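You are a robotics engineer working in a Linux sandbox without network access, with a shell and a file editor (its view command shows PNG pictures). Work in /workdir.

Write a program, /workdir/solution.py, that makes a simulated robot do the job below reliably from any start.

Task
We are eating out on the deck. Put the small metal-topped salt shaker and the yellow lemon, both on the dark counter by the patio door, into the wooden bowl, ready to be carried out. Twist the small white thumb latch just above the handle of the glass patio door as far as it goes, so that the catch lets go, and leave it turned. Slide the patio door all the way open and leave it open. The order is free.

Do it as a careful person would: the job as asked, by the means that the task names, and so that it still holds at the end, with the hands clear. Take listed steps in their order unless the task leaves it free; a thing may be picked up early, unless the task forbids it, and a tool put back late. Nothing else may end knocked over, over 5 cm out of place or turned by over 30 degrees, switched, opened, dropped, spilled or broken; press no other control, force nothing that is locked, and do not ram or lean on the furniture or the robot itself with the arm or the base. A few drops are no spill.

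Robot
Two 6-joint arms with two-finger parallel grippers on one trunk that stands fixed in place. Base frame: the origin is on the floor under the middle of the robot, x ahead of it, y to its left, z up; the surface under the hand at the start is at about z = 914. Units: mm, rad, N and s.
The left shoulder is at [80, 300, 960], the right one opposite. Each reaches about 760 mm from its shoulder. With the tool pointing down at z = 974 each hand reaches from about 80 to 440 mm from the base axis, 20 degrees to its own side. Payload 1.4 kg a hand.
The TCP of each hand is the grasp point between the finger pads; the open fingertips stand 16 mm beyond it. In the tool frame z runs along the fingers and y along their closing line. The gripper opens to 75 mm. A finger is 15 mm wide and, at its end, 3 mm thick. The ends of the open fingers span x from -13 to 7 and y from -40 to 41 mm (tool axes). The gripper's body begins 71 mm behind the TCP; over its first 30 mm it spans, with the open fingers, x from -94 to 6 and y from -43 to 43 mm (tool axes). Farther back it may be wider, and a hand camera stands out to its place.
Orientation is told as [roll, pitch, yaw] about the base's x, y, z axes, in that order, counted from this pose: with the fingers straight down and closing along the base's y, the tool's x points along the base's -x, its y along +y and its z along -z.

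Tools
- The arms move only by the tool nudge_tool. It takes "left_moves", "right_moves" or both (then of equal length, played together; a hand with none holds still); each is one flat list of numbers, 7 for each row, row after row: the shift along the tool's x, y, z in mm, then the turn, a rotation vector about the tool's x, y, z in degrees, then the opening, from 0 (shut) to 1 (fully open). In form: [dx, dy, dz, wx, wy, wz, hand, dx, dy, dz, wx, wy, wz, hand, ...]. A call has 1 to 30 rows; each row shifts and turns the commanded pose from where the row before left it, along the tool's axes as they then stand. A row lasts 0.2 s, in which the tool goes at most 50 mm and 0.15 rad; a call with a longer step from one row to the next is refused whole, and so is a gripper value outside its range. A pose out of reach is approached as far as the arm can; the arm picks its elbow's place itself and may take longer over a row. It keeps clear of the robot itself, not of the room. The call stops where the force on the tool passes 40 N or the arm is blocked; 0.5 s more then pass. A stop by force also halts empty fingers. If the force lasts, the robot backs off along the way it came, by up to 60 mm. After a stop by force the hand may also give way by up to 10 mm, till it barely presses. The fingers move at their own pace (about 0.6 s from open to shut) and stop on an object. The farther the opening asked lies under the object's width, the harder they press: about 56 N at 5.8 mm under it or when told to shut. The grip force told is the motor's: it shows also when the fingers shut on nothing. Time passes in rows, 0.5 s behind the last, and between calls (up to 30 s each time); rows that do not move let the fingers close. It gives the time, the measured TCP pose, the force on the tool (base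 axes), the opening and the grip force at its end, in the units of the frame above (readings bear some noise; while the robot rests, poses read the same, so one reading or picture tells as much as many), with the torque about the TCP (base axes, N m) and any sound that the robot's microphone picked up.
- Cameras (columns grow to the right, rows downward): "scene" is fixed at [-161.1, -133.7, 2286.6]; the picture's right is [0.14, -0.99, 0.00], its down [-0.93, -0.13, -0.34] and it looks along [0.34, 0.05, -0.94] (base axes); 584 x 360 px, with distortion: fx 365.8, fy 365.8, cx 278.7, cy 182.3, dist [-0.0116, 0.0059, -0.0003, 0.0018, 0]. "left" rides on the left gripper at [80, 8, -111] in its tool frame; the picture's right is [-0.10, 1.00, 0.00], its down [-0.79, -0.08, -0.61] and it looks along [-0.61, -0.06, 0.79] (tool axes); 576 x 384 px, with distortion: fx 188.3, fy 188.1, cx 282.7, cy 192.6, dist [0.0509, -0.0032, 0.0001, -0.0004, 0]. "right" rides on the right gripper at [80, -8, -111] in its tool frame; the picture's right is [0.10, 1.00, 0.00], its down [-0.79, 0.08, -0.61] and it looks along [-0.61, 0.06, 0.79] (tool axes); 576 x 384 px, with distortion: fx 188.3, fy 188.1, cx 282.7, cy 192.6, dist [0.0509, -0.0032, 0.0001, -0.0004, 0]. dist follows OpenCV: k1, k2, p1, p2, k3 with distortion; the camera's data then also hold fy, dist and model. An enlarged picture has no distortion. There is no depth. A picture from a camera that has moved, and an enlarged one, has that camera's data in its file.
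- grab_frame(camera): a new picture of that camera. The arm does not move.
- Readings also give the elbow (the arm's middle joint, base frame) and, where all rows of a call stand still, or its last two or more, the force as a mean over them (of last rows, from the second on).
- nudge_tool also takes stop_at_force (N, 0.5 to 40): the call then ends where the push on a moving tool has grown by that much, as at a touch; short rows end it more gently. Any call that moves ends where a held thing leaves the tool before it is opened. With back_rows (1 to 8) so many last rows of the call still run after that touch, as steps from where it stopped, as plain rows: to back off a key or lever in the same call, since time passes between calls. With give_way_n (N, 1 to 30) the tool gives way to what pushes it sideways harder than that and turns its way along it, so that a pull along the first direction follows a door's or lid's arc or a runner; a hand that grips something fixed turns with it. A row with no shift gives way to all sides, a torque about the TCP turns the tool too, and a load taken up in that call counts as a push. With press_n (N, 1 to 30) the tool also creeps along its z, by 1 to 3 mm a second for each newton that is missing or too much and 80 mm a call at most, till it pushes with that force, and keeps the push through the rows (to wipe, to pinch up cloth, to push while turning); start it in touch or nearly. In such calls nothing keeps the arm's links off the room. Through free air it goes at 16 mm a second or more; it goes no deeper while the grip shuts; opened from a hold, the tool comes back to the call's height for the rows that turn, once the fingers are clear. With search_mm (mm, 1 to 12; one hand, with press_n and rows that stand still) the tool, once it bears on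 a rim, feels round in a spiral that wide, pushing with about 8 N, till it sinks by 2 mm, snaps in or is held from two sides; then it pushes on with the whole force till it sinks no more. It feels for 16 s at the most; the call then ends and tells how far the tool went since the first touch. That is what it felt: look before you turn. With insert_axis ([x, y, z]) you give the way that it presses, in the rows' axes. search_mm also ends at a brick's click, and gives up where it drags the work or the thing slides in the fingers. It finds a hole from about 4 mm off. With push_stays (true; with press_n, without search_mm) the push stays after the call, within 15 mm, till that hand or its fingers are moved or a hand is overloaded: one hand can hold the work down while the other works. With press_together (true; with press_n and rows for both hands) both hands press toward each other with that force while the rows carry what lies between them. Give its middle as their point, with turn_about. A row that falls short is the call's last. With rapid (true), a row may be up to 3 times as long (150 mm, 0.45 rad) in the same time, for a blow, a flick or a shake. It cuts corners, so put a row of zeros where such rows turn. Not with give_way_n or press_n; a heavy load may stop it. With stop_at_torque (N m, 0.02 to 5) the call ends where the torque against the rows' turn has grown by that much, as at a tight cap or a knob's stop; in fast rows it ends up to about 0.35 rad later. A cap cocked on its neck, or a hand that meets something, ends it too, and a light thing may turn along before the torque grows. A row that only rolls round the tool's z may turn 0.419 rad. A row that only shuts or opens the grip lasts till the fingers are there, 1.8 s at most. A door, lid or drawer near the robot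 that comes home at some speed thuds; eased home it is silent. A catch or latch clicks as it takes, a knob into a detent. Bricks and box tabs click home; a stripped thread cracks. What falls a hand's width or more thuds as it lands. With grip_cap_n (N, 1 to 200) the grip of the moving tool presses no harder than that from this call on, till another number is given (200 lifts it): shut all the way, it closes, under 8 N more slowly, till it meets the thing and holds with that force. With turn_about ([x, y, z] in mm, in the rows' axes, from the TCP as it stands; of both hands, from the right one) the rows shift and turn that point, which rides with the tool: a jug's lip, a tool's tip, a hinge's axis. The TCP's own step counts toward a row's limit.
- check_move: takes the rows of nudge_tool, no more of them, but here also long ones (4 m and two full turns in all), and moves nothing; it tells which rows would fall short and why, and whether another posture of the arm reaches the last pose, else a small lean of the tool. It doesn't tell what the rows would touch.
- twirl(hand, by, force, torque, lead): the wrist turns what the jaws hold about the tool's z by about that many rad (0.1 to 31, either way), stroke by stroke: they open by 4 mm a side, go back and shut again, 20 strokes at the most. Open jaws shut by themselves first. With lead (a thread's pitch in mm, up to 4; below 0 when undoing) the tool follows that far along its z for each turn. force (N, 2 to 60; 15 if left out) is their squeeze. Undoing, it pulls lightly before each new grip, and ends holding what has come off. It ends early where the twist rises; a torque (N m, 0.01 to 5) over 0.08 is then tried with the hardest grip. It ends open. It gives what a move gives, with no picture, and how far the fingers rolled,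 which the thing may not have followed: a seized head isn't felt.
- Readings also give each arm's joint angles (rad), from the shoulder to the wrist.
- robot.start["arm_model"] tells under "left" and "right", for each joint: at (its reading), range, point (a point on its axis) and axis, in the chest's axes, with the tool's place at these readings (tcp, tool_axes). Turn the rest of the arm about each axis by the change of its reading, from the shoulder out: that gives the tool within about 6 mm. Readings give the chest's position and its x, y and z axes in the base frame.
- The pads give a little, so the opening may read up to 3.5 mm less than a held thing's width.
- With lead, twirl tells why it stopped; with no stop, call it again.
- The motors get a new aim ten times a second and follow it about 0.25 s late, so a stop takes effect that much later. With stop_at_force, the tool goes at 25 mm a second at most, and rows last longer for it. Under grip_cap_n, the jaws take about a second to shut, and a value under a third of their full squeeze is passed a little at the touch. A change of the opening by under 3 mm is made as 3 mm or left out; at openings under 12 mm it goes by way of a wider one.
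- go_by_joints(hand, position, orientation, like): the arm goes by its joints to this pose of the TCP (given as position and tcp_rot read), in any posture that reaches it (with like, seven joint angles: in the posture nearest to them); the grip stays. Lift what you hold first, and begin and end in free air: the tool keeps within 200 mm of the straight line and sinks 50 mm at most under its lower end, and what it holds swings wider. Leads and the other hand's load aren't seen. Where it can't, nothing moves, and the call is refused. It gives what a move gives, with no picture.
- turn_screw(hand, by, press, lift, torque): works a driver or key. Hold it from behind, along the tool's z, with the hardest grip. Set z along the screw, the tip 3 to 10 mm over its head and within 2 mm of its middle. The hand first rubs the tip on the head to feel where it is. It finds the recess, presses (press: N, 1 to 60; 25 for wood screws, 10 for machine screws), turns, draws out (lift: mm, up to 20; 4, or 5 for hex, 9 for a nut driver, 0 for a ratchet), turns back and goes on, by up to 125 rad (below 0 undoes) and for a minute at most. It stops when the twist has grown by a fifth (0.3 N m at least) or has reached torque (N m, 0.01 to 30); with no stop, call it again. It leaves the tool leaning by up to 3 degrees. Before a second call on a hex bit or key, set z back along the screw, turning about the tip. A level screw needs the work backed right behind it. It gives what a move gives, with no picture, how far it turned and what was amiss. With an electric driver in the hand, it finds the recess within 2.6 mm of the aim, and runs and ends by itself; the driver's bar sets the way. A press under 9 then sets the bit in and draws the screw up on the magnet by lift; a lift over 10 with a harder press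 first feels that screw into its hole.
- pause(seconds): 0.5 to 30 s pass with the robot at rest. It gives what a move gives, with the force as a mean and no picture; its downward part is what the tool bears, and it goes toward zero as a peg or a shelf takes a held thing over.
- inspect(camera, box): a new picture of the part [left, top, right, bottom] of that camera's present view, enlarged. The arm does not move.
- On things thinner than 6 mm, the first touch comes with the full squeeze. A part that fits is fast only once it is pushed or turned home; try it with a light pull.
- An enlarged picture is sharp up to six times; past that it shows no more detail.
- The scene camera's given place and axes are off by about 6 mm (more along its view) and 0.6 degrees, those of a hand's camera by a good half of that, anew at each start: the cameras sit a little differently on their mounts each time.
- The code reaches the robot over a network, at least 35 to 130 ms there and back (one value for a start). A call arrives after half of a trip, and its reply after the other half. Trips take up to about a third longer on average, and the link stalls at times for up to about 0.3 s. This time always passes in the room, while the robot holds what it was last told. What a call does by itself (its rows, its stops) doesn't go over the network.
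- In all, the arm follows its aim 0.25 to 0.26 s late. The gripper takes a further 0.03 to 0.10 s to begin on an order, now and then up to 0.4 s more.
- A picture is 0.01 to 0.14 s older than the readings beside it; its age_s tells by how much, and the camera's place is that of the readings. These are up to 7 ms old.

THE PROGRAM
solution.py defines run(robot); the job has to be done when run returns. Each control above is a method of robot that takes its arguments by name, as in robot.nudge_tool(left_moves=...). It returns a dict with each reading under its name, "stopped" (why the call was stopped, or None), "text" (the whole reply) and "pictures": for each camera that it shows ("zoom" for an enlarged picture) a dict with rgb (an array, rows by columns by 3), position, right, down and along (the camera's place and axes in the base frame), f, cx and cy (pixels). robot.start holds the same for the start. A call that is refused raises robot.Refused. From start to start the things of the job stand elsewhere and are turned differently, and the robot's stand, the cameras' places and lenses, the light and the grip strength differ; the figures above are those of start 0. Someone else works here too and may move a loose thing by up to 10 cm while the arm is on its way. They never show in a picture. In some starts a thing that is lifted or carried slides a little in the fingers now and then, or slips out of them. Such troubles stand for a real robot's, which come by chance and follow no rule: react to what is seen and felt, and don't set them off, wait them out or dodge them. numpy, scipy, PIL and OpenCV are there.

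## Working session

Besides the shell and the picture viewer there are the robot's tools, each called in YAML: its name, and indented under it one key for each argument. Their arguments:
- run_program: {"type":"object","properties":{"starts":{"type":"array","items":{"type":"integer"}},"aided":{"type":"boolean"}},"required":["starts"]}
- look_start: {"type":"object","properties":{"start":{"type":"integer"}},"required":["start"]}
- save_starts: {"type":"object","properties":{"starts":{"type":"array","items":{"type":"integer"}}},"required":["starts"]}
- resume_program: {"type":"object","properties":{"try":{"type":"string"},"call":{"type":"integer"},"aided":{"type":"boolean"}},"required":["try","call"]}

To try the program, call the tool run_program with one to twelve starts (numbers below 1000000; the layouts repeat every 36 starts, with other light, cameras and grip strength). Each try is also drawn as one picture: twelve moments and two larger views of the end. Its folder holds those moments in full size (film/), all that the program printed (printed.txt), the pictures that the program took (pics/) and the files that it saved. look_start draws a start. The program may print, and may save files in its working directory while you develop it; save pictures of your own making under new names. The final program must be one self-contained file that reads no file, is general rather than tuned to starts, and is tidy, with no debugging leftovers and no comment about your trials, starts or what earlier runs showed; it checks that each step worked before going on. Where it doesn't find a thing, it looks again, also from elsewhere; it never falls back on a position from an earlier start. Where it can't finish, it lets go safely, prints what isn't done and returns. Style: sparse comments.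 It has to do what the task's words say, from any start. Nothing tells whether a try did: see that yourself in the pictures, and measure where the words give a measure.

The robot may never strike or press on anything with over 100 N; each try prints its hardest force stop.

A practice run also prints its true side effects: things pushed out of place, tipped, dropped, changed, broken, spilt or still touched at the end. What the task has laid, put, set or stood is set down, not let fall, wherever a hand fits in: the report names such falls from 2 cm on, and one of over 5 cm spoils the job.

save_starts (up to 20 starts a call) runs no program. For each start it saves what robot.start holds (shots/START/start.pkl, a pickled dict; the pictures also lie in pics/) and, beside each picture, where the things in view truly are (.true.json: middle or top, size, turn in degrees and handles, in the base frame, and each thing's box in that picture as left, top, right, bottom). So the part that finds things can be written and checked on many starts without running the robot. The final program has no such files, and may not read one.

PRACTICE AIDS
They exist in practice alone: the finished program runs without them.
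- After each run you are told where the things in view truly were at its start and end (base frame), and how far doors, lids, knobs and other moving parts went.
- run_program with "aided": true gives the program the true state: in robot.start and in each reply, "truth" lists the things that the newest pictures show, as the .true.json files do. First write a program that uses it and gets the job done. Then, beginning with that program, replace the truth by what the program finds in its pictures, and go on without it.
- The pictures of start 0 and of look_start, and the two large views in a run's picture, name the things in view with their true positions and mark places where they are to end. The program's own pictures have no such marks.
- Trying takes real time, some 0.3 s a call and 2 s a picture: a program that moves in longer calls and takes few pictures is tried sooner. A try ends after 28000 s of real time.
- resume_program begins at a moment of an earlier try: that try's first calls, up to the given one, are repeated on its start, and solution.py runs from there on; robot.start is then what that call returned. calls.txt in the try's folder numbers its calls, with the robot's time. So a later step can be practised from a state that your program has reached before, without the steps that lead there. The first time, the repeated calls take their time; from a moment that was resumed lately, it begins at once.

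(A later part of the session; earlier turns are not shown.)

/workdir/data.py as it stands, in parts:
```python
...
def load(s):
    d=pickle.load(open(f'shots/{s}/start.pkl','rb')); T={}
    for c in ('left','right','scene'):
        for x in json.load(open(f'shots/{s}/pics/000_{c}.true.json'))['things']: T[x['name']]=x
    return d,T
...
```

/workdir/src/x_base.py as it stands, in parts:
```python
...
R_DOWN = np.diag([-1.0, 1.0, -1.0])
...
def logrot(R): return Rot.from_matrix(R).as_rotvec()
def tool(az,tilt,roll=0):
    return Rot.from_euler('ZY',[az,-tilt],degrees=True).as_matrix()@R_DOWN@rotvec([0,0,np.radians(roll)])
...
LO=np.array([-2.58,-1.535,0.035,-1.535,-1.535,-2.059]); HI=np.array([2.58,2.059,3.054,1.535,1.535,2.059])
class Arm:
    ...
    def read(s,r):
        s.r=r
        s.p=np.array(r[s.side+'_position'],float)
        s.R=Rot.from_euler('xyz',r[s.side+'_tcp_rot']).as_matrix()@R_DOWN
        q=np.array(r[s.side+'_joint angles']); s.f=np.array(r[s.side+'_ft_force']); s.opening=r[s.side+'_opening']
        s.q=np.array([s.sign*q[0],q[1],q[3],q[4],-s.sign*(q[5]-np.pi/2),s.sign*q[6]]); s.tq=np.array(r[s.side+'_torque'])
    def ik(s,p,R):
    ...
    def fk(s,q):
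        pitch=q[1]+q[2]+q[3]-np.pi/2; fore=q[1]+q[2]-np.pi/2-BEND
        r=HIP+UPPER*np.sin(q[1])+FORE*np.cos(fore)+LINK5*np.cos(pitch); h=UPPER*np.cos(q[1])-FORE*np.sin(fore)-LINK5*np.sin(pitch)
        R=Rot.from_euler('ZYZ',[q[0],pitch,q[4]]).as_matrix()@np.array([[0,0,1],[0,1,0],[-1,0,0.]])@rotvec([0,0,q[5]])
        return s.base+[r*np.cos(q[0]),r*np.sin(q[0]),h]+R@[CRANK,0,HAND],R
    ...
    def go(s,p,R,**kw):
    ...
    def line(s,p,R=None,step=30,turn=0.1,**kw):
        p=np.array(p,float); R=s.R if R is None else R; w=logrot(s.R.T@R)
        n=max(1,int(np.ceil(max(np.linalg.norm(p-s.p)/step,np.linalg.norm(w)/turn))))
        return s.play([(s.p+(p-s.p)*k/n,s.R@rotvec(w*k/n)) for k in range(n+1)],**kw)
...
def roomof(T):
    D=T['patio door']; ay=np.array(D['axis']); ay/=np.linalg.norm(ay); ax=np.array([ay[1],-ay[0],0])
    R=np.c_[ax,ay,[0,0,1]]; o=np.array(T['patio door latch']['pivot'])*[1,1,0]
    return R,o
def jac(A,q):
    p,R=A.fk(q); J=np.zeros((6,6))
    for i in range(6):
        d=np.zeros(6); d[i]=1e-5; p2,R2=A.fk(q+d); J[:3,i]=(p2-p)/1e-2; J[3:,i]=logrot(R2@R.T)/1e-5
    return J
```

View /workdir/runs/025_start0/film.png

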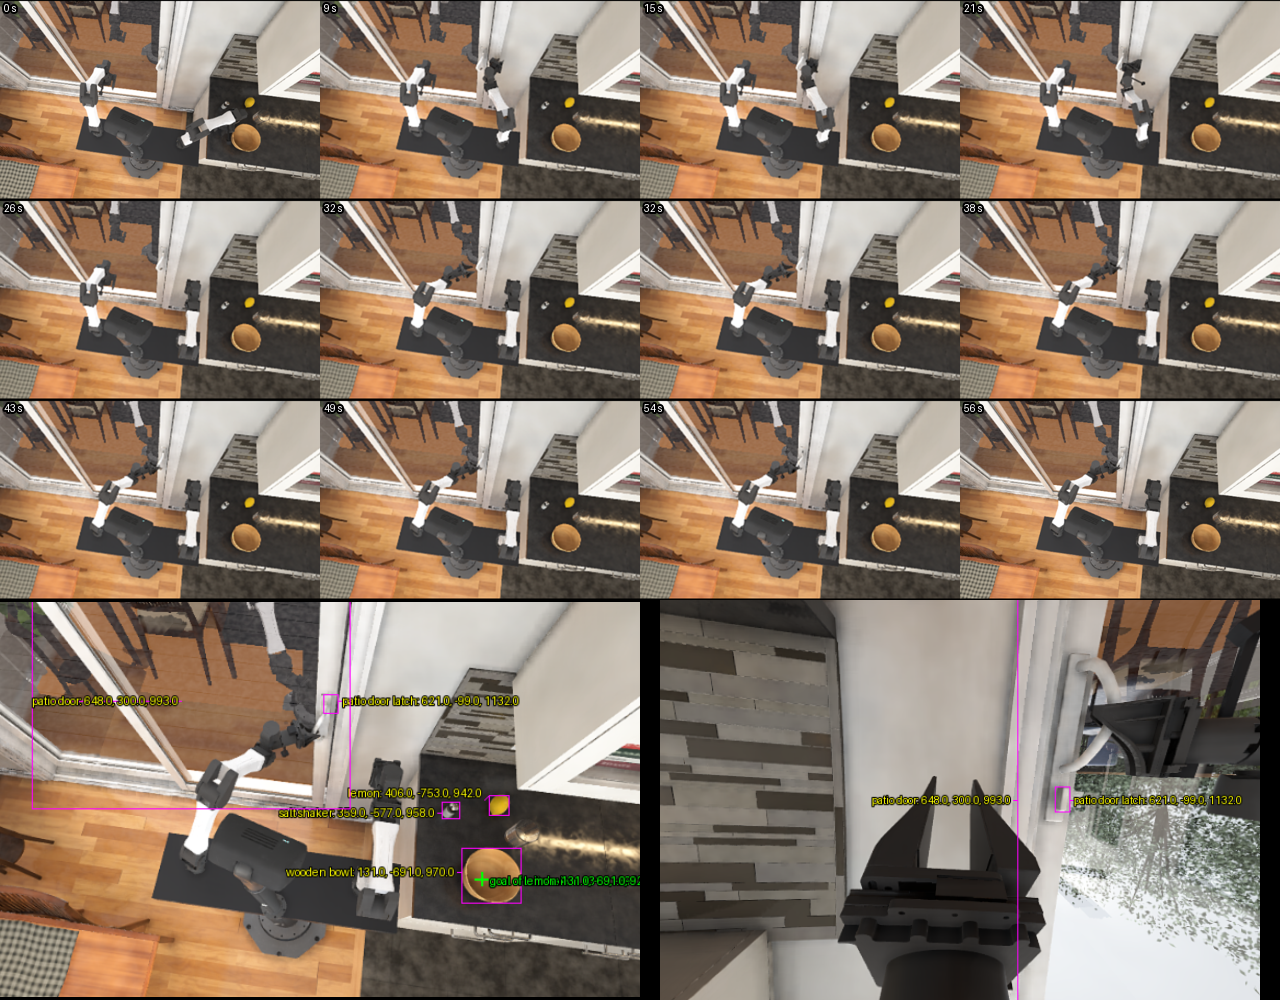

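```bash
cd /workdir; for n in 021 022 023 024; do echo "=== $n"; sed -n '/^def jac/,$p' runs/${n}_start4/solution.py | tail -n +6; cut -c1-330 runs/${n}_start4/printed.txt | tail -22; done
```

```text
=== 021
def run(robot):
    L=Arm(robot,'left'); L.grip=0
    K=np.array([80,80,80,10,10,10.]); R0=L.R.copy()
    for i,(Fy,v,kw) in enumerate([(31,6,dict(rapid=True)),(31,6,dict(give_way_n=30)),(20,4,dict(press_n=30,insert_axis=[float(x) for x in R0.T@[0,1,0]])),(31,6,dict(stop_at_force=40))]):
        r=robot.pause(seconds=0.5); L.read(r); f=np.array(r['left_mean force'])
        p=L.p.copy(); qc=L.q+jac(L,L.q).T@-np.r_[f,L.tq]/K
        def cmd(s,a):
            q=L.ik(p+[0,s,0],R0); F=np.array([0.3*np.clip((p[1]+s-300)/300,-1,1)*Fy,Fy,0]); return q+a*jac(L,q)[:3].T@F/K
        qs=[qc+(cmd(0,1)-qc)*a for a in (0,0.25,0.5,0.75,1)]; s=0
        for k in range(14): s+=v*min(1,(k+1)/4); qs.append(cmd(s,1))
        qs+=[cmd(s,a) for a in (0.75,0.5,0.25,0)]
        try: r=L.play([L.fk(x) for x in qs],tag=f'{list(kw)} s{s:.0f}',**kw)
        except robot.Refused as e: print('refused',e)
        print('   moved',L.p-p)
['rapid'] s75 l 55.9 p [627.7  72.  980.7] err [  0.9 -69.3  -0.2] [ 0.   0.  -0.2] f [-3.7 -2.1  1.2] tq [-0.18 -0.23  0.67] op 14.0 57.4 stops so far: 1 stopped in row 8 (left hand): the arm was blocked (hand on something outside); the commanded pose is now the measured one
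   moved [ 0.9  5.7 -0.2]
['give_way_n'] s75 l 58.9 p [628.1  73.5 981.1] err [  0.6 -73.    0.3] [-0.  -0.  -0.1] f [-1.  -2.5  0.1] tq [-0.27 -0.28  0.68] op 14.0 56.9 stops so far: 2 stopped in row 7 (left hand): the arm was blocked (hand on something outside); the commanded pose is now the measured one
   moved [0.6 2.  0.3]
['press_n', 'insert_axis'] s50 l 64.1 p [626.9 128.  980.7] err [-1.1  5.  -0.3] [-0.2 -0.1  0. ] f [-7.  -1.6 -0.1] tq [-0.53 -0.51  0.44] op 14.0 56.6 stops so far: 3 stopped in row 18 (left hand): the arm was blocked (hand on something outside); the commanded pose is now the measured one
   moved [-1.1 55.  -0.3]
['stop_at_force'] s75 l 71.3 p [627.1 128.7 980.4] err [  0.3 -73.6  -0.3] [-0.2 -0.1  0.2] f [-9.1 -1.8 -0.5] tq [-0.5  -0.49  0.51] op 14.0 57.0 stops so far: 4 stopped in row 4 (left hand): the arm was blocked (hand on something outside); the commanded pose is now the measured one
   moved [ 0.3  1.4 -0.3]
=== 022
def run(robot):
    L=Arm(robot,'left'); L.grip=0
    K=np.array([80,80,80,10,10,10.]); R0=L.R.copy()
    rad=(L.base-L.p)*[1,1,0]; rad/=np.linalg.norm(rad); tan=-np.array([rad[1],-rad[0],0])
    for F0,hold,kw in [(10,26,dict(press_n=28,insert_axis=[float(x) for x in R0.T@tan])),(10,26,dict(press_n=20,insert_axis=[float(x) for x in R0.T@tan]))]:
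        r=robot.pause(seconds=0.5); L.read(r); f=np.array(r['left_mean force']); t0=r['t']
        q0=L.q.copy(); qc=L.q+jac(L,L.q).T@-np.r_[f,L.tq]/K
        q1=q0+jac(L,q0)[:3].T@(tan*F0)/K
        r=L.play([L.fk(qc+(q1-qc)*a) for a in (0,.25,.5,.75,1)],hold=hold,tag='press',**kw)
        m=np.array(r.get('left_mean force',[0,0,0])); print('   dur',round(r['t']-t0,1),'mean',m,m@tan,L.f@tan)
press l 45.4 p [631.3 -74.1 982.3] err [62.3 48.4  1.8] [-0.3 -3.7 25.6] f [ 1.1  0.5 -1. ] tq [0.05 0.   0.52] op 13.7 56.7 stops so far: 1 stopped in row 30 (left hand): the arm was blocked (hand on something outside); the commanded pose is now the measured one
   dur 7.2 mean [27.2   7.87 -1.28] -21.50080613668524 -1.021463856285182
press l 53.1 p [625.9 -82.9 982.4] err [53.7 48.9  2.1] [ 0.8 -2.1 14.6] f [-5.2 29.2 -0.1] tq [-1.   -0.81 -0.19] op 13.7 57.2 stops so far: 1
   dur 6.6 mean [-5.01 27.53 -0.28] -20.270086859947526 -21.562179042048566
=== 023
def run(robot):
    L=Arm(robot,'left'); L.grip=0
    K=np.array([80,80,80,10,10,10.]); R0=L.R.copy()
    for i,(Fy,a) in enumerate([(26,0.8),(26,0.4),(26,0.2)]):
        r=robot.pause(seconds=0.5); L.read(r); f=np.array(r['left_mean force'])
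        p=L.p.copy(); qc=L.q+jac(L,L.q).T@-np.r_[f,L.tq]/K
        def cmd(s,a):
            q=L.ik(p+[0,s,0],R0); F=np.array([0.6*np.clip((p[1]+s-300)/300,-1,1)*Fy,Fy,0]); return q+a*jac(L,q)[:3].T@F/K
        qs=[qc+(cmd(0,1)-qc)*b for b in (0,0.33,0.66,1)]; s=0
        for k in range(24): s+=a*(k+1); qs.append(cmd(s,1))
        qs+=[cmd(s,b) for b in (0.75,0.5,0.25)]
        print('lag0',L.fk(cmd(0,1))[0]-p)
        r=L.play([L.fk(x) for x in qs],tag=f'{i} s{s:.0f}')
        print('   moved',L.p-p)
        if L.p[1]>330: break
lag0 [ 16.88  85.57 -21.8 ]
0 s240 l 58.0 p [625.8 136.9 980.4] err [  -8.2 -199.7   -2.1] [-0.8  1.5 -8. ] f [-10.5   1.3   1.5] tq [-0.1  -0.36  0.65] op 14.0 57.4 stops so far: 1 stopped in row 19 (left hand): the arm was blocked (hand on something outside); the commanded pose is now the measured one
   moved [-1.  70.6 -0.5]
lag0 [ 20.29  99.04 -12.34]
1 s120 l 62.3 p [626.8 143.  980.9] err [  -5.7 -140.1   -0.5] [-0.5  0.5 -3.5] f [-1.7 -1.9  0.1] tq [-0.4  -0.41  0.58] op 14.0 56.8 stops so far: 2 stopped in row 13 (left hand): the arm was blocked (hand on something outside); the commanded pose is now the measured one
   moved [1.7 8.7 0.2]
lag0 [ 20.55 101.11 -11.18]
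2 s60 l 66.9 p [626.7 145.2 980.6] err [ -7.2 -84.3   0.5] [-0.3 -0.  -2.9] f [-6.  -0.9  0.3] tq [-0.53 -0.49  0.46] op 14.0 57.2 stops so far: 3 stopped in row 15 (left hand): the arm was blocked (hand on something outside); the commanded pose is now the measured one
   moved [ 0.1  2.9 -0.2]
=== 024
def run(robot):
    L=Arm(robot,'left'); L.grip=0
    K=np.array([80,80,80,10,10,10.]); R0=L.R.copy()
    r=robot.pause(seconds=0.5); L.read(r); f=np.array(r['left_mean force'])
    qc=L.q+jac(L,L.q).T@-np.r_[f,L.tq]/K; q0=L.q.copy(); J=jac(L,q0); y0=L.p[1]
    for F in [10,20,24,26,27,28,29,30,31,32,33,34,35,36]:
        qn=q0+J[:3].T@[-3,F,0]/K; n=2 if F<22 else 1
        r=L.play([L.fk(qc+(qn-qc)*k/n) for k in range(n+1)],hold=4,tag=f'F{F}'); qc=qn
        m=np.array(r.get('left_mean force',[0,0,0]))
        print('   lag %.0f'%np.linalg.norm(L.fk(qc)[0]-L.p),'dq',(qc-L.q).round(3).tolist(),'mean',m,'moved %.1f'%(L.p[1]-y0))
        if r['stopped']: break
F10 l 69.8 p [627.5 147.  980.8] err [ -9.8 -36.1   3.4] [-0.1 -0.7 -4.7] f [ 6.5 -8.7 -0.2] tq [0.12 0.03 0.2 ] op 14.0 56.7 stops so far: 3
   lag 38 dq [0.059, -0.001, 0.006, 0.012, 0.021, 0.005] mean [ 6.13 -9.22  0.25] moved 2.6
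F20 l 71.7 p [629.4 151.  980.8] err [-24.6 -80.4   3.8] [ -0.7   0.1 -12.1] f [  3.8 -18.7   0.3] tq [0.44 0.06 0.31] op 14.0 57.2 stops so far: 3
   lag 84 dq [0.125, -0.001, 0.009, 0.01, 0.087, 0.022] mean [  3.06 -18.21  -0.03] moved 6.6
F24 l 73.3 p [630.  152.2 980.7] err [-29.5 -99.3   3.8] [ -0.9   0.4 -15. ] f [  3.6 -20.5   0.4] tq [0.42 0.08 0.21] op 14.0 57.0 stops so far: 3
   lag 104 dq [0.15, -0.003, 0.009, 0.01, 0.113, 0.029] mean [  3.55 -21.27   0.33] moved 7.8
F26 l 74.9 p [630.  153.1 980.7] err [ -31.9 -108.5    3.9] [ -1.1   0.6 -16.5] f [  0.7 -23.7   0.6] tq [0.36 0.   0.4 ] op 14.0 57.3 stops so far: 3
   lag 113 dq [0.164, -0.003, 0.009, 0.009, 0.126, 0.032] mean [  1.36 -23.94  -0.16] moved 8.7
F27 l 76.5 p [630.2 153.5 980.8] err [ -32.8 -113.2    4.1] [ -1.2   0.7 -17.2] f [  3.3 -24.4   0.2] tq [ 0.07 -0.19  0.28] op 14.0 57.4 stops so far: 3
   lag 118 dq [0.169, -0.003, 0.009, 0.009, 0.131, 0.034] mean [  3.51 -24.02  -0.27] moved 9.1
F28 l 78.1 p [626.5 145.2 980.7] err [ -37.6 -126.6    4. ] [ -1.4   0.8 -19.5] f [-1.1 -3.2 -0.4] tq [-0.28 -0.33  0.67] op 14.0 57.2 stops so far: 4 stopped in row 4 (left hand): the arm was blocked (hand on something outside); the commanded pose is now the measured one
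   lag 132 dq [0.19, -0.003, 0.007, 0.014, 0.149, 0.041] mean [ -0.88 -25.76   0.02] moved 0.8
```

```bash
cd /workdir
cat > src/x6.py <<'E'
K=np.array([80,80,80,10,10,10.])
def euler(R): return [float(x) for x in Rot.from_matrix(R@R_DOWN).as_euler('xyz')]
def raw(A,q): return [float(x) for x in (A.sign*q[0],q[1],0,q[2],q[3],np.pi/2-A.sign*q[4],A.sign*q[5])]
def run(robot):
    T={t['name']:t for t in robot.start['truth']}
    A=Arm(robot,'right'); L=Arm(robot,'left'); Rr,o=roomof(T)
    piv=o+[0,0,1140]; yaw=np.degrees(np.arctan2(Rr[1,0],Rr[0,0])); R=tool(yaw,90)
    if A.p[1]<-450:
        az=np.degrees(A.q[0]); A.line(A.p+[0,0,95],tool(az,35,np.degrees(A.q[5])),tag='lift')
    az=np.degrees(A.q[0]); A.go(A.base+[380*np.cos(A.q[0]),380*np.sin(A.q[0]),160],tool(az,60),grip=0.38,tag='in')
    A.go(piv+Rr@[-70,0,-18],R,tag='pre')
    for X,p,R in [(L,[400,300,1000],tool(0,30)),(L,[450,200,1050],tool(-30,70)),(L,[480,100,1000],tool(-50,90)),(L,[450,200,1050],tool(-30,70))]:
        p=np.array(p,float); q=X.ik(p,R)
        r=robot.go_by_joints(hand=X.side,position=list(p),orientation=euler(R),like=raw(X,q)); X.read(r)
        print(r['t'],'joints: err',X.p-p,(X.q-q).round(3).tolist(),X.f,X.tq,[l for l in r['text'].split('\n') if not l.startswith(('left_','right_','t:','chest'))])
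        r=robot.pause(seconds=1); X.read(r); print('   later',X.p-p,(X.q-q).round(3).tolist(),X.f,X.tq)
        c=(p,R)
        for tp,tR in [(p+[0,0,60],R),(p,R),(p+[-60,0,0],R),(p,R),(p+[0,60,0],R),(p,R)]:
            r=robot.nudge_tool(left_moves=[float(x) for x in [*(R.T@(tp-c[0])/3),0,0,0,1]*3]); X.read(r); c=(tp,tR); qq=X.ik(tp,tR)
            print('   ',X.p-tp,(X.q-qq).round(3).tolist(),(jac(X,X.q).T@-np.r_[X.f,X.tq]/K).round(3).tolist())
E
cat src/x_base.py src/x6.py > solution.py
```

```text
(no output)
```

run_program:
  starts: [0]
  aided: true

```text
start 0: the program ran to its end; ended at 48 s after 35 calls; force stops 0; side effects: patio door was not taken as far as it goes; picture: runs/026_start0/film.png
truly, at the start (base frame, mm): salt shaker middle [359.0, -577.0, 958.0], turned -38.0 degrees; wooden bowl middle [131.0, -691.0, 970.0], turned 84.0 degrees; lemon middle [406.0, -753.0, 942.0], turned -28.0 degrees; patio door latch middle [621.0, -102.0, 1132.0], turned to -0.0 degrees (shut 0.0, open 50.0); patio door middle [648.0, 297.0, 993.0], slid to 0.0 (shut 0.0, open 740.0); tumbler middle [300.0, -818.0, 960.0], turned -90.0 degrees; top counter drawer middle [203.0, -827.0, 802.0], slid to 0.0 (shut 0.0, open 400.0)
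truly, at the end (base frame, mm): salt shaker middle [359.0, -577.0, 958.0], turned -38.0 degrees; wooden bowl middle [131.0, -691.0, 970.0], turned 84.0 degrees; lemon middle [406.0, -753.0, 942.0], turned -28.0 degrees; patio door latch middle [621.0, -102.0, 1132.0], turned to -0.0 degrees (shut 0.0, open 50.0); patio door middle [648.0, 297.0, 993.0], slid to 0.0 (shut 0.0, open 740.0)
truly, parts that move: patio door latch turns from 0 (shut) to 50 (open) degrees: -0 at the start, -0 to -0 on the way, -0 at the end; patio door slides from 0 (shut) to 740 (open) mm: 0 at the start, 0 to 0 on the way, 0 at the end; top counter drawer slides from 0 (shut) to 400 (open) mm: 0 at the start, 0 to 0 on the way, 0 at the end
2, -0.014, 0.015, 0.004, -0.004] [-0.007, 0.009, 0.018, 0.07, -0.024, -0.002]
    [2.7 1.3 4.9] [0.007, 0.002, -0.008, -0.006, -0.002, 0.004] [-0.008, 0.006, 0.022, 0.111, -0.035, -0.019]
    [-5.7 -1.2 -5.3] [-0.01, -0.015, 0.019, 0.008, 0.014, -0.008] [0.01, -0.003, -0.018, -0.093, 0.04, 0.024]
    [-2.2 -1.5 -1.7] [-0.008, -0.012, 0.017, -0.012, 0.014, -0.007] [0.011, -0.005, -0.018, -0.076, 0.039, 0.012]
    [-2.5  0.5 -0.3] [-0.001, -0.009, 0.003, 0.009, 0.002, 0.003] [-0.002, 0.003, -0.002, -0.022, 0.005, -0.0]
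29.7 joints: err [2.5 1.7 5.7] [0.003, -0.011, -0.01, 0.014, 0.006, 0.005] [0.6 1.2 4.9] [ 0.07  0.09 -0.04] []
   later [2.4 1.6 5.5] [0.003, -0.011, -0.01, 0.014, 0.006, 0.005] [ 0.9 -0.6  2. ] [ 0.02  0.02 -0.01]
    [-0.1  1.2 -5.9] [0.001, 0.007, 0.011, -0.006, 0.004, 0.005] [0.004, -0.012, -0.015, -0.049, 0.016, -0.003]
    [1.2 1.4 3.9] [0.003, -0.009, -0.005, 0.012, 0.004, 0.005] [0.001, 0.016, 0.015, 0.054, -0.0, 0.008]
    [ 0.9  0.6 -1.7] [0.001, 0.004, -0.003, 0.008, -0.001, 0.003] [-0.011, -0.01, 0.005, -0.017, -0.055, -0.016]
    [-3.2 -0.8  2.4] [-0.008, -0.016, 0.012, -0.0, 0.011, 0.005] [0.011, 0.007, -0.009, -0.002, 0.055, 0.012]
    [ 2.7  0.6 -1.8] [-0.002, 0.008, -0.009, 0.009, 0.007, 0.009] [0.004, -0.005, -0.004, -0.014, 0.002, -0.005]
    [-1.8  2.7  2.3] [0.006, -0.013, 0.009, -0.0, -0.004, 0.005] [-0.007, -0.001, -0.008, -0.013, 0.006, -0.007]
39.5 joints: err [-0.5 -2.2 -4.5] [-0.004, 0.006, 0.01, -0.012, -0.005, -0.001] [-1.6  0.4 -4.4] [-0.09 -0.1  -0.04] []
   later [-0.6 -1.  -5. ] [-0.003, 0.006, 0.008, -0.005, -0.001, -0.002] [-0.6 -0.1 -3.1] [-0.06 -0.11 -0.02]
    [ 0.2 -0.2 -3.7] [-0.001, 0.003, 0.009, -0.007, 0.0, -0.001] [0.007, -0.013, -0.027, -0.113, 0.023, 0.005]
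    [-0.3 -0.1  4.7] [-0.001, -0.004, -0.014, 0.016, 0.0, -0.001] [0.002, 0.015, 0.022, 0.076, 0.013, 0.01]
    [2.8 2.  3.7] [0.01, 0.004, -0.006, -0.008, -0.008, 0.008] [-0.005, 0.006, 0.014, 0.071, -0.019, -0.014]
    [-4.7  0.3 -4.4] [-0.004, -0.011, 0.01, 0.015, 0.007, -0.002] [0.006, -0.008, -0.023, -0.109, 0.025, 0.017]
    [-1.4 -0.8  0.1] [-0.006, -0.008, 0.005, 0.002, 0.011, -0.002] [0.008, -0.011, -0.015, -0.051, 0.015, 0.007]
    [-0.2  2.8  2.7] [0.01, -0.004, -0.009, 0.015, -0.01, 0.01] [-0.003, 0.007, 0.005, 0.007, -0.001, 0.0]
```

```bash
cd /workdir; head -22 runs/026_start0/printed.txt | cut -c1-260; head -8 runs/026_start0/calls.txt
```

```text
lift r 2.0 p [ 162.  -540.2 1079.4] err [1.5 0.6 0.2] [ 0.2  0.5 -0. ] f [ 1.1 -2.3  4.2] tq [0.03 0.08 0.06] op 75.0 0.0
in r 4.3 p [ 254.7 -622.7 1117. ] err [-4.5  0.9 -3. ] [ 0.2  0.1 -0.1] f [0.4 0.2 0. ] tq [0.01 0.1  0.03] op 28.2 0.1
pre r 8.9 p [ 561.9 -208.  1133.8] err [  11.9 -114.    11.8] [ -2.   -0.7 -22.7] f [  6.1 -21.3   1. ] tq [ 0.2   0.1  -0.16] op 27.0 0.0
10.1 joints: err [2.1 0.5 3. ] [0.002, -0.0, -0.008, -0.002, -0.004, 0.002] [ 2.5 -0.1  3.1] [-0.02  0.01 -0.07] []
   later [ 1.7 -0.3  2.6] [-0.0, -0.0, -0.006, 0.0, -0.004, 0.002] [ 0.8 -0.1  0.1] [-0.02 -0.03 -0.08]
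    [-0.7 -0.2 -1.1] [-0.0, -0.005, 0.01, -0.006, -0.004, 0.002] [0.002, -0.014, -0.029, -0.137, 0.01, 0.005]
    [ 0.8 -1.  -0.5] [-0.002, 0.01, -0.012, 0.01, -0.002, -0.002] [-0.001, 0.007, 0.022, 0.108, -0.0, -0.004]
    [ 4.8 -0.6  2.1] [-0.002, 0.011, -0.012, -0.006, -0.002, -0.002] [0.001, 0.009, 0.022, 0.107, 0.006, -0.001]
    [-5.2 -0.4 -1.4] [-0.0, -0.009, 0.009, 0.012, -0.002, -0.003] [-0.002, -0.008, -0.025, -0.137, -0.007, -0.006]
    [-1.6 -0.5  0.2] [-0.004, -0.004, 0.003, 0.003, 0.007, -0.006] [-0.002, -0.007, -0.018, -0.095, -0.008, 0.009]
    [ 0.4  0.4 -0.4] [0.003, 0.009, -0.008, 0.008, -0.004, 0.003] [-0.002, 0.004, 0.02, 0.114, -0.005, -0.01]
19.9 joints: err [1.6 1.6 0.1] [0.001, 0.005, -0.007, 0.004, 0.009, -0.006] [3.7 0.7 3.3] [0.   0.1  0.08] []
   later [1.5 1.6 0. ] [0.001, 0.005, -0.007, 0.004, 0.009, -0.006] [3.  0.4 1.8] [0.01 0.06 0.03]
    [ 1.7  2.3 -3.7] [0.004, 0.005, 0.007, -0.01, 0.004, -0.002] [0.002, -0.018, -0.027, -0.102, -0.004, 0.0]
    [0.6 1.7 4.1] [0.003, -0.002, -0.014, 0.015, 0.004, -0.004] [-0.007, 0.009, 0.018, 0.07, -0.024, -0.002]
    [2.7 1.3 4.9] [0.007, 0.002, -0.008, -0.006, -0.002, 0.004] [-0.008, 0.006, 0.022, 0.111, -0.035, -0.019]
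    [-5.7 -1.2 -5.3] [-0.01, -0.015, 0.019, 0.008, 0.014, -0.008] [0.01, -0.003, -0.018, -0.093, 0.04, 0.024]
    [-2.2 -1.5 -1.7] [-0.008, -0.012, 0.017, -0.012, 0.014, -0.007] [0.011, -0.005, -0.018, -0.076, 0.039, 0.012]
    [-2.5  0.5 -0.3] [-0.001, -0.009, 0.003, 0.009, 0.002, 0.003] [-0.002, 0.003, -0.002, -0.022, 0.005, -0.0]
29.7 joints: err [2.5 1.7 5.7] [0.003, -0.011, -0.01, 0.014, 0.006, 0.005] [0.6 1.2 4.9] [ 0.07  0.09 -0.04] []
1 2.0 s nudge_tool
2 4.3 s nudge_tool
3 8.9 s nudge_tool
4 10.1 s go_by_joints
5 11.6 s pause
6 12.8 s nudge_tool
7 14.0 s nudge_tool
8 15.2 s nudge_tool
```

```bash
cd /workdir
cat > opt_door.py <<'E'
exec(open('src/x_base.py').read())
class D:
    start={'left_position':[0,0,0],'left_tcp_rot':[0,0,0],'left_joint angles':[0]*7,'left_ft_force':[0]*3,'left_opening':0,'left_torque':[0]*3}
L=Arm(D,'left'); K=np.array([80,80,80,10,10,10.])
import sys
def best(dx,dy,psi,tilt=90):
    R=tool(psi,tilt); h=L.base+[dx,dy,24]; p=h+12*R[:,2]; q=L.ik(p,R)
    if not np.all((q>LO+.03)&(q<HI-.03)) or q[2]<0.62: return None
    J=jac(L,q); out=(0,0,0,0,0)
    for k in np.arange(-1.2,1.21,0.1):
        f=np.array([k,1,0]); W=np.r_[f,np.cross(h-p,f)/1e3]; dq=J.T@W/K
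        lo,hi=0,33/np.hypot(1,k)
        def ok(F):
            qc=q+F*dq; pc,Rc=L.fk(qc)
            return np.all((qc>LO)&(qc<HI)) and np.linalg.norm(pc-p)<116 and np.linalg.norm(logrot(Rc@R.T))<0.3
        if ok(hi): lo=hi
        else:
            for _ in range(8):
                m=(lo+hi)/2
                if ok(m): lo=m
                else: hi=m
        if lo>out[0]: out=(lo,k,q[2],q[4],lo*dq[4])
    return out
for dx in (611,561,366):
    print('dx',dx)
    for dy in range(-410,521,70):
        res={psi:best(dx,dy,psi) for psi in range(-85,86,5)}
        res={k:v for k,v in res.items() if v}
        s=''
        for sg in (-1,1):
            c=[k for k in res if k*sg>0]
            if c:
                b=max(c,key=lambda k:res[k][0]); v=res[b]; s+=f' | psi {b:4d} F {v[0]:.1f} k {v[1]:.1f} q4 {v[2]:.2f} q6 {v[3]:.2f} d6 {v[4]:.2f}'
        print(dy,s)
E
time python3 opt_door.py
```

```text
dx 611
-410  | psi  -55 F 28.3 k -0.6 q4 0.66 q6 -0.46 d6 0.04
-340  | psi  -70 F 29.5 k -0.5 q4 0.71 q6 -0.89 d6 -0.06 | psi    5 F 13.0 k -1.1 q4 0.90 q6 0.75 d6 0.22
-270  | psi  -80 F 29.8 k -0.4 q4 0.63 q6 -1.20 d6 -0.10 | psi   30 F 15.6 k 0.6 q4 0.73 q6 1.15 d6 0.14
-200  | psi  -80 F 29.5 k -0.5 q4 0.79 q6 -1.31 d6 -0.15 | psi   45 F 18.9 k 0.4 q4 0.74 q6 1.34 d6 0.12
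-130  | psi  -75 F 28.9 k -0.5 q4 0.97 q6 -1.34 d6 -0.10 | psi   55 F 21.2 k 0.3 q4 0.85 q6 1.42 d6 0.11
-60  | psi  -70 F 27.9 k -0.6 q4 1.04 q6 -1.37 d6 -0.10 | psi   65 F 23.7 k 0.7 q4 0.86 q6 1.49 d6 -0.08
10  | psi  -65 F 25.9 k -0.7 q4 1.03 q6 -1.40 d6 -0.08 | psi   70 F 26.1 k 0.7 q4 0.94 q6 1.46 d6 -0.13
80  | psi  -60 F 23.3 k -0.9 q4 0.93 q6 -1.43 d6 -0.10 | psi   75 F 28.0 k 0.6 q4 0.93 q6 1.43 d6 -0.14
150  | psi  -55 F 20.5 k -0.7 q4 0.72 q6 -1.45 d6 0.00 | psi   80 F 28.9 k 0.5 q4 0.82 q6 1.40 d6 -0.14
220  | psi  -40 F 17.1 k -0.4 q4 0.78 q6 -1.27 d6 0.13 | psi   75 F 29.5 k 0.5 q4 0.93 q6 1.19 d6 -0.10
290  | psi  -25 F 14.4 k -0.5 q4 0.73 q6 -1.08 d6 0.15 | psi   70 F 29.5 k 0.5 q4 0.91 q6 0.97 d6 -0.06
360  | psi   -5 F 13.4 k 1.2 q4 0.73 q6 -0.77 d6 0.23 | psi   65 F 29.5 k 0.5 q4 0.76 q6 0.75 d6 -0.01
430  | psi   45 F 27.1 k 0.6 q4 0.63 q6 0.22 d6 0.12
500 
dx 561
-410  | psi  -80 F 31.6 k -0.3 q4 0.68 q6 -0.95 d6 -0.06 | psi    5 F 13.9 k -1.2 q4 0.77 q6 0.89 d6 0.24
-340  | psi  -85 F 31.6 k -0.3 q4 0.89 q6 -1.16 d6 -0.10 | psi   25 F 15.1 k 0.7 q4 0.81 q6 1.20 d6 0.14
-270  | psi  -85 F 31.6 k -0.3 q4 1.09 q6 -1.27 d6 -0.10 | psi   40 F 19.0 k 0.6 q4 0.91 q6 1.39 d6 0.11
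-200  | psi  -85 F 31.6 k -0.3 q4 1.18 q6 -1.40 d6 -0.10 | psi   50 F 21.8 k 0.7 q4 1.08 q6 1.48 d6 0.04
-130  | psi  -80 F 31.6 k -0.3 q4 1.30 q6 -1.44 d6 -0.06 | psi   55 F 24.7 k 0.5 q4 1.27 q6 1.46 d6 0.06
-60  | psi  -70 F 30.6 k -0.4 q4 1.44 q6 -1.39 d6 -0.02 | psi   60 F 27.5 k 0.6 q4 1.40 q6 1.43 d6 -0.01
10  | psi  -65 F 29.5 k -0.5 q4 1.42 q6 -1.43 d6 -0.01 | psi   70 F 29.7 k 0.4 q4 1.36 q6 1.48 d6 -0.02
80  | psi  -60 F 27.0 k -0.7 q4 1.34 q6 -1.46 d6 -0.04 | psi   70 F 30.6 k 0.4 q4 1.46 q6 1.35 d6 -0.02
150  | psi  -55 F 23.9 k -0.7 q4 1.20 q6 -1.49 d6 0.00 | psi   80 F 31.6 k 0.3 q4 1.30 q6 1.40 d6 -0.06
220  | psi  -50 F 21.2 k -0.4 q4 0.96 q6 -1.50 d6 0.11 | psi   80 F 31.6 k 0.3 q4 1.27 q6 1.27 d6 -0.06
290  | psi  -40 F 18.1 k -0.5 q4 0.74 q6 -1.42 d6 0.12 | psi   80 F 31.6 k 0.3 q4 1.16 q6 1.14 d6 -0.06
360  | psi  -20 F 13.9 k -0.6 q4 0.79 q6 -1.13 d6 0.16 | psi   80 F 31.6 k 0.3 q4 0.95 q6 1.02 d6 -0.06
430  | psi   65 F 30.6 k 0.4 q4 0.94 q6 0.60 d6 0.03
500 
dx 366
-410  | psi  -85 F 33.0 k 0.0 q4 1.90 q6 -0.85 d6 0.04 | psi    5 F 14.4 k -1.2 q4 1.69 q6 1.19 d6 0.25
-340  | psi  -85 F 33.0 k 0.0 q4 2.08 q6 -1.00 d6 0.04 | psi   20 F 15.6 k 1.2 q4 1.82 q6 1.41 d6 0.13
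-270  | psi  -85 F 33.0 k 0.0 q4 2.21 q6 -1.16 d6 0.04 | psi   25 F 19.6 k 1.2 q4 2.06 q6 1.41 d6 0.12
-200  | psi  -85 F 33.0 k 0.0 q4 2.28 q6 -1.35 d6 0.04 | psi   30 F 23.2 k 1.0 q4 2.25 q6 1.40 d6 0.13
-130  | psi  -80 F 33.0 k 0.0 q4 2.35 q6 -1.46 d6 0.09 | psi   35 F 25.8 k 0.8 q4 2.42 q6 1.35 d6 0.14
-60  | psi  -70 F 32.8 k -0.1 q4 2.41 q6 -1.49 d6 0.13 | psi   45 F 28.3 k 0.6 q4 2.48 q6 1.37 d6 0.12
10  | psi  -55 F 30.6 k -0.4 q4 2.48 q6 -1.42 d6 0.12 | psi   55 F 30.6 k 0.4 q4 2.51 q6 1.36 d6 0.12
80  | psi  -45 F 28.3 k -0.6 q4 2.44 q6 -1.42 d6 0.12 | psi   65 F 32.4 k 0.2 q4 2.49 q6 1.33 d6 0.12
150  | psi  -40 F 26.8 k -0.7 q4 2.30 q6 -1.49 d6 0.13 | psi   75 F 33.0 k 0.0 q4 2.41 q6 1.31 d6 0.13
220  | psi  -30 F 22.6 k -1.0 q4 2.18 q6 -1.43 d6 0.13 | psi   75 F 33.0 k 0.0 q4 2.38 q6 1.09 d6 0.13
290  | psi  -25 F 19.5 k -1.2 q4 1.97 q6 -1.44 d6 0.12 | psi   75 F 33.0 k 0.0 q4 2.28 q6 0.90 d6 0.13
360  | psi  -20 F 16.0 k -1.2 q4 1.73 q6 -1.43 d6 0.13 | psi   80 F 33.0 k 0.0 q4 2.09 q6 0.85 d6 0.09
430  | psi  -20 F 15.1 k -1.2 q4 1.32 q6 -1.49 d6 0.12 | psi   80 F 33.0 k 0.0 q4 1.89 q6 0.71 d6 0.09
500  | psi   -5 F 16.0 k 1.2 q4 1.12 q6 -1.27 d6 0.27 | psi   80 F 33.0 k 0.0 q4 1.62 q6 0.60 d6 0.09
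real	0m15.385s
user	0m14.600s
sys	0m0.078s
```

```bash
cd /workdir; cat > src/a_arm.py <<'E'
"""Put the salt shaker and the lemon into the bowl, undo the latch and slide the patio door open."""
import warnings

import cv2
import numpy as np
from scipy.spatial.transform import Rotation

X, Y, Z = np.eye(3)
FINGERS_DOWN = np.diag([-1.0, 1.0, -1.0])
FULL_OPENING = 75.0

# Arm geometry (mm, rad); joints: turn, shoulder, elbow, wrist pitch, wrist yaw, roll.
HIP, UPPER, FORE, BEND, LINK, HAND, CRANK = 20.0, 264.0, 252.24, 0.24018, 74.0, 166.3, 44.0
LOW = np.array([-2.58, -1.535, 0.035, -1.535, -1.535, -2.059])
HIGH = np.array([2.58, 2.059, 3.054, 1.535, 1.535, 2.059])
STIFFNESS = np.array([80.0, 80.0, 80.0, 10.0, 10.0, 10.0])


class Failed(Exception):
    """A step could not be done."""


def turn(vector):
    return Rotation.from_rotvec(vector).as_matrix()


def turn_between(start, end):
    return Rotation.from_matrix(start.T @ end).as_rotvec()


def norm(vector):
    return np.linalg.norm(vector, axis=-1)


def tool(heading, tilt, roll=0.0):
    """Tool axes for fingers tilted up from straight down towards a heading (degrees)."""
    angles = np.stack(np.broadcast_arrays(heading, np.negative(tilt), np.negative(roll)), -1)
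    return Rotation.from_euler('ZYZ', angles, degrees=True).as_matrix() @ FINGERS_DOWN


class Arm:
    """One arm: its readings, its kinematics and the pose it was last told to hold."""

    def __init__(self, robot, side):
        self.robot, self.side = robot, side
        self.sign = 1 if side == 'right' else -1
        self.base = np.array([60.0, -300.0 * self.sign, 960.0])
        self.read(robot.start)
        self.aim = self.p, self.R
        self.grip = FULL_OPENING

    def read(self, reply):
        def get(name):
            return np.array(reply[f'{self.side}_{name}'], float)

        self.p = get('position')
        self.R = Rotation.from_euler('xyz', get('tcp_rot')).as_matrix() @ FINGERS_DOWN
        q, s = get('joint angles'), self.sign
        self.q = np.array([s * q[0], q[1], q[3], q[4], s * (np.pi / 2 - q[5]), s * q[6]])
        self.force, self.torque = get('ft_force'), get('torque')
        self.opening = float(get('opening'))
        self.stopped, self.text = reply.get('stopped'), reply.get('text', '')

    def ik(self, p, R):
        """Joint angles for TCP poses; NaN where out of reach."""
        x, z = R[..., 0], R[..., 2]
        wrist = p - HAND * z - CRANK * x - self.base
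        heading = np.arctan2(wrist[..., 1], wrist[..., 0])
        c, s = np.cos(heading), np.sin(heading)
        yaw = np.arcsin(np.clip(c * z[..., 1] - s * z[..., 0], -1, 1))
        pitch = np.arctan2(-z[..., 2], c * z[..., 0] + s * z[..., 1])
        out = norm(wrist[..., :2]) - HIP - LINK * np.cos(pitch)
        up = wrist[..., 2] + LINK * np.sin(pitch)
        span = np.hypot(out, up)
        with np.errstate(invalid='ignore'):
            shoulder = np.arctan2(out, up) - np.arccos((UPPER**2 + span**2 - FORE**2) / (2 * UPPER * span))
            elbow = np.pi + BEND - np.arccos((UPPER**2 + FORE**2 - span**2) / (2 * UPPER * FORE))
        under = np.stack([-np.sin(pitch) * c, -np.sin(pitch) * s, -np.cos(pitch)], -1)
        roll = np.arctan2(-(R[..., 1] * under).sum(-1), (x * under).sum(-1))
        return np.stack([heading, shoulder, elbow, pitch - shoulder - elbow + np.pi / 2, yaw, roll], -1)

    def fk(self, q):
        heading, shoulder, elbow, bend, yaw, roll = q
        pitch, fore = shoulder + elbow + bend - np.pi / 2, shoulder + elbow - np.pi / 2 - BEND
        out = HIP + UPPER * np.sin(shoulder) + FORE * np.cos(fore) + LINK * np.cos(pitch)
        up = UPPER * np.cos(shoulder) - FORE * np.sin(fore) - LINK * np.sin(pitch)
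        R = Rotation.from_euler('ZYZ', [heading, pitch, yaw]).as_matrix() @ turn(np.pi / 2 * Y) @ turn(roll * Z)
        return self.base + [out * np.cos(heading), out * np.sin(heading), up] + R @ [CRANK, 0, HAND], R

    def reaches(self, p, R, margin=0.04):
        q = self.ik(p, R)
        return np.all((q > LOW + margin) & (q < HIGH - margin), axis=-1) & (q[..., 2] > 0.55)

    def play(self, poses=(), grip=None, hold=0, **options):
        """Lead the aim through the poses, a row each, then keep it still for some rows."""
        if grip is not None:
            self.grip = float(np.clip(grip, 0, FULL_OPENING))
        poses = list(poses)
        poses += [poses[-1] if poses else self.aim] * hold
        for first in range(0, len(poses), 30):
            rows = []
            for p, R in poses[first:first + 30]:
                shift, twist = self.aim[1].T @ (p - self.aim[0]), np.degrees(turn_between(self.aim[1], R))
                rows += [*np.round(shift, 6), *np.round(twist, 6), self.grip / FULL_OPENING]
                self.aim = p, R
            self.read(self.robot.nudge_tool(**{f'{self.side}_moves': [float(v) for v in rows]}, **options))
            if self.stopped or 'press_n' in options:
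                self.aim = self.p, self.R
            if self.stopped:
                return False
        return True

    def line(self, p, R=None, step=25.0, **options):
        p0, R0 = self.aim
        twist = turn_between(R0, R0 if R is None else R)
        rows = int(np.ceil(max(norm(p - p0) / step, norm(twist) / 0.1, 1)))
        return self.play([(p0 + (p - p0) * k / rows, R0 @ turn(twist * k / rows)) for k in range(1, rows + 1)], **options)

    def joint_path(self, start, end, step):
        """Poses along a straight line in joint space, close enough together to be rows."""
        for rows in range(1, 200):
            poses = [self.fk(start + (end - start) * k / rows) for k in range(rows + 1)]
            if all(norm(b[0] - a[0]) < step and norm(turn_between(a[1], b[1])) < 0.13 for a, b in zip(poses, poses[1:])):
                return poses[1:]
        raise Failed('a pose is out of reach')

    def through(self, postures, step=40.0, **options):
        postures = [self.ik(*self.aim), *postures]
        return self.play([pose for a, b in zip(postures, postures[1:]) for pose in self.joint_path(a, b, step)], **options)

    def sync(self):
        """Make the robot's commanded pose exactly the aim; for free air only."""
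        p, R = self.aim
        q, s = self.ik(p, R), self.sign
        with warnings.catch_warnings():
            warnings.simplefilter('ignore')
            angles = Rotation.from_matrix(R @ FINGERS_DOWN).as_euler('xyz')
        like = [s * q[0], q[1], 0, q[2], q[3], np.pi / 2 - s * q[4], s * q[5]]
        self.read(self.robot.go_by_joints(hand=self.side, position=p.tolist(), orientation=angles.tolist(),
                                          like=[float(v) for v in like]))

    def give(self, q, force, at):
        """How far the aim must lead the soft joints for the hand to exert a force at a point."""
        p, R = self.fk(q)
        moved = [self.fk(q + step) for step in np.eye(6) * 1e-4]
        work = [force @ (p1 + R1 @ R.T @ (at - p) - at) / 1e-4 for p1, R1 in moved]
        return np.array(work) / 1000 / STIFFNESS

    def folded(self, heading):
        """A drawn-in posture, in which the arm can swing round above the counter and clear of the walls."""
        a = np.radians(heading)
        return self.ik(self.base + [290 * np.cos(a), 290 * np.sin(a), 180], tool(heading, 45))


class Room:
    """The door's frame: origin on the floor under the latch, x into the door, y the way it opens."""

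    def __init__(self, x, y, heading):
        self.origin, self.heading = np.array([x, y, 0.0]), heading
        self.axes = turn(np.radians(heading) * Z)
        self.into, self.along = self.axes[:, 0], self.axes[:, 1]

    def at(self, points):
        return self.origin + np.asarray(points, float) @ self.axes.T

    def local(self, points):
        return (np.asarray(points, float) - self.origin) @ self.axes
E
cat > src/d_door.py <<'E'


LATCH_PIVOT, LATCH_HOLD = np.array([0, 0, 1140.0]), np.array([0, 0, 1122.0])
BAR = np.array([-49.0, 35.0, 985.0])
TRAVEL = 740.0
MAX_LEAD, MAX_PULL = 115.0, 30.0


def heading_of(arm, point):
    return np.degrees(np.arctan2(point[1] - arm.base[1], point[0] - arm.base[0]))


def swing_to(arm, p, R, **options):
    """Go to a pose by way of the drawn-in posture."""
    q = arm.ik(p, R)
    return arm.through([arm.folded(np.degrees(arm.q[0])), arm.folded(np.degrees(q[0])), q], **options)


def turn_latch(arm, room):
    R = tool(room.heading, 90)
    swing_to(arm, room.at(LATCH_HOLD - 110 * X), R, grip=29)
    arm.sync()
    arm.line(room.at(LATCH_HOLD - 40 * X))
    arm.play(hold=12, press_n=4)
    log('touch', room.local(arm.p), arm.force, arm.stopped)
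    arm.line(arm.p - 2 * room.into)
    arm.play(grip=0, hold=4)
    width = arm.opening
    p0, R0 = arm.aim
    pivot = p0 + (LATCH_PIVOT - LATCH_HOLD)
    start = arm.R

    def rolled(angle):
        Q = turn(-np.radians(angle) * room.into)
        return pivot + Q @ (p0 - pivot), Q @ R0

    arm.play([rolled(a) for a in range(4, 61, 4)])
    log('latch', width, np.degrees(turn_between(start, arm.R)), arm.torque, 'click' in arm.text, arm.stopped)
    arm.play([rolled(56), rolled(53)])
    arm.play(grip=29, hold=3)
    arm.line(arm.aim[0] - 90 * room.into)
    arm.through([arm.folded(np.degrees(arm.q[0]))])


def bar_pose(room, bar, slant):
    R = tool(room.heading + slant, 90)
    return bar + 10 * R[..., 2], R


def best_slant(arm, room, bar, side):
    """The hand's slant to the door that lines it up best with the slide, so that the soft wrist bears little."""
    slants = side * np.arange(72.0, 19.0, -1.0)
    p, R = bar_pose(room, bar, slants)
    good = arm.reaches(p, R, 0.1) & (arm.ik(p, R)[:, 2] > 0.95)
    return slants[np.argmax(good)] if good.any() else slants[-1] * 1.5


def slide(arm, room, bar, side, distance):
    """Lead the gripped handle along the door, pulling (side -1) or pushing (side 1)."""
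    grip = arm.R.T @ (bar - arm.p)
    begin, ahead, stalls = bar, 0.0, 0
    for _ in range(90):
        bar = arm.p + arm.R @ grip
        bar[2] = begin[2]
        gone = (bar - begin) @ room.along
        if gone >= distance:
            break
        slant = best_slant(arm, room, bar, side)
        R = tool(room.heading + slant, 90)
        p = bar - R @ grip
        q = arm.ik(p, R)
        give = arm.give(q, room.along + side * 0.4 * room.into, bar)
        softness = (arm.fk(q + 20 * give)[0] - p) @ room.along / 20
        limit = next(f for f in np.arange(MAX_PULL, 0, -0.25) if norm(arm.fk(q + f * give)[0] - arm.p) < MAX_LEAD)
        pull = min(max((ahead + 18 - gone) / softness, 12), limit)
        ahead = gone + pull * softness
        ok = arm.through([np.clip(q + pull * give, LOW + 0.01, HIGH - 0.01)], step=8)
        moved = (arm.p + arm.R @ grip - bar) @ room.along
        log(f'{gone:.0f} sl{slant:.0f} F{pull:.1f}/{limit:.1f} d{moved:.1f}', room.axes.T @ arm.force, np.degrees(turn_between(R, arm.R)).round(0), arm.opening, arm.stopped or '')
        stalls = stalls + 1 if pull == limit and moved < 1.5 else 0
        if not ok:
            ahead = gone
        if stalls > 2:
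            break
    arm.through([arm.q], step=15)
    arm.line(arm.p, arm.R)
    return arm.p + arm.R @ grip


def open_door(arm, room):
    shut = bar = room.at(BAR)
    p, R = bar_pose(room, bar, best_slant(arm, room, bar, -1))
    swing_to(arm, p - 90 * R[:, 2] - 40 * room.into, R, grip=42)
    arm.sync()
    arm.line(p - 50 * R[:, 2])
    arm.line(p, step=10)
    arm.play(grip=0, hold=5)
    log('bar', arm.opening, room.local(arm.p), room.local(p))
    bar = arm.p - 10 * arm.R[:, 2]
    bar = slide(arm, room, bar, -1, (arm.base - bar) @ room.along)
    arm.play(grip=42, hold=3)
    slants = np.linspace(best_slant(arm, room, bar, -1), best_slant(arm, room, bar, 1), 28)
    arm.line(*bar_pose(room, bar, slants[0]))
    arm.play([bar_pose(room, bar, s) for s in slants])
    arm.play(grip=0, hold=5)
    log('bar', arm.opening, room.local(arm.p), room.local(arm.aim[0]), arm.force)
    bar = arm.p - 10 * arm.R[:, 2]
    bar = slide(arm, room, bar, 1, TRAVEL + 40 - (bar - shut) @ room.along)
    log('end', room.local(bar))
    arm.play(grip=42, hold=3)
    arm.line(arm.aim[0] - 60 * arm.aim[1][:, 2])
    arm.line(arm.aim[0] - 60 * room.into)
E
cat > src/x7.py <<'E'


np.set_printoptions(suppress=True, precision=1, linewidth=200)
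def log(*a): print(*a)
def true_room(robot):
    T = {t['name']: t for t in robot.start['truth']}
    D = T['patio door']; ay = np.array(D['axis']); h = np.degrees(np.arctan2(-ay[0], ay[1]))
    o = np.array(D['handles'][0]) - turn(np.radians(h) * Z) @ [-49, 35, 990]
    return Room(o[0], o[1], h), T
def run(robot):
    room, T = true_room(robot)
    left, right = Arm(robot, 'left'), Arm(robot, 'right')
    for arm in (right, left):
        az = np.degrees(arm.q[0])
        arm.line(arm.p + [0, 0, 1080 - arm.p[2]], tool(az, 35, np.degrees(arm.q[5])))
    arm = right if right.reaches(room.at(LATCH_HOLD), tool(room.heading, 90)) else left
    turn_latch(arm, room)
    open_door(left, room)
E
cat src/a_arm.py src/d_door.py src/x7.py > solution.py; python3 -c "
exec(open('solution.py').read())
import pickle
class Rb: start=pickle.load(open('shots/4/start.pkl','rb'))
A=Arm(Rb,'right'); print(A.fk(A.q),A.p,A.R); print(tool(30,40,20)); 
print(Rotation.from_euler('ZY',[30,-40],degrees=True).as_matrix()@FINGERS_DOWN@turn([0,0,np.radians(20)]))
print(A.folded(0), A.fk(A.folded(10)))
"
```

```text
(array([ 396.8, -301.3,  884.5]), array([[-1., -0., -0.],
       [-0.,  1., -0.],
       [ 0., -0., -1.]])) [ 396.6 -301.7  884.2] [[-1. -0. -0.]
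 [-0.  1. -0.]
 [ 0. -0. -1.]]
[[-0.8 -0.2  0.6]
 [-0.1  0.9  0.3]
 [-0.6  0.2 -0.8]]
[[-0.8 -0.2  0.6]
 [-0.1  0.9  0.3]
 [-0.6  0.2 -0.8]]
[ 0.  -0.3  1.6  1.1  0.  -0. ] (array([ 345.6, -249.6, 1140. ]), array([[-0.7, -0.2,  0.7],
       [-0.1,  1. ,  0.1],
       [-0.7,  0. , -0.7]]))
```

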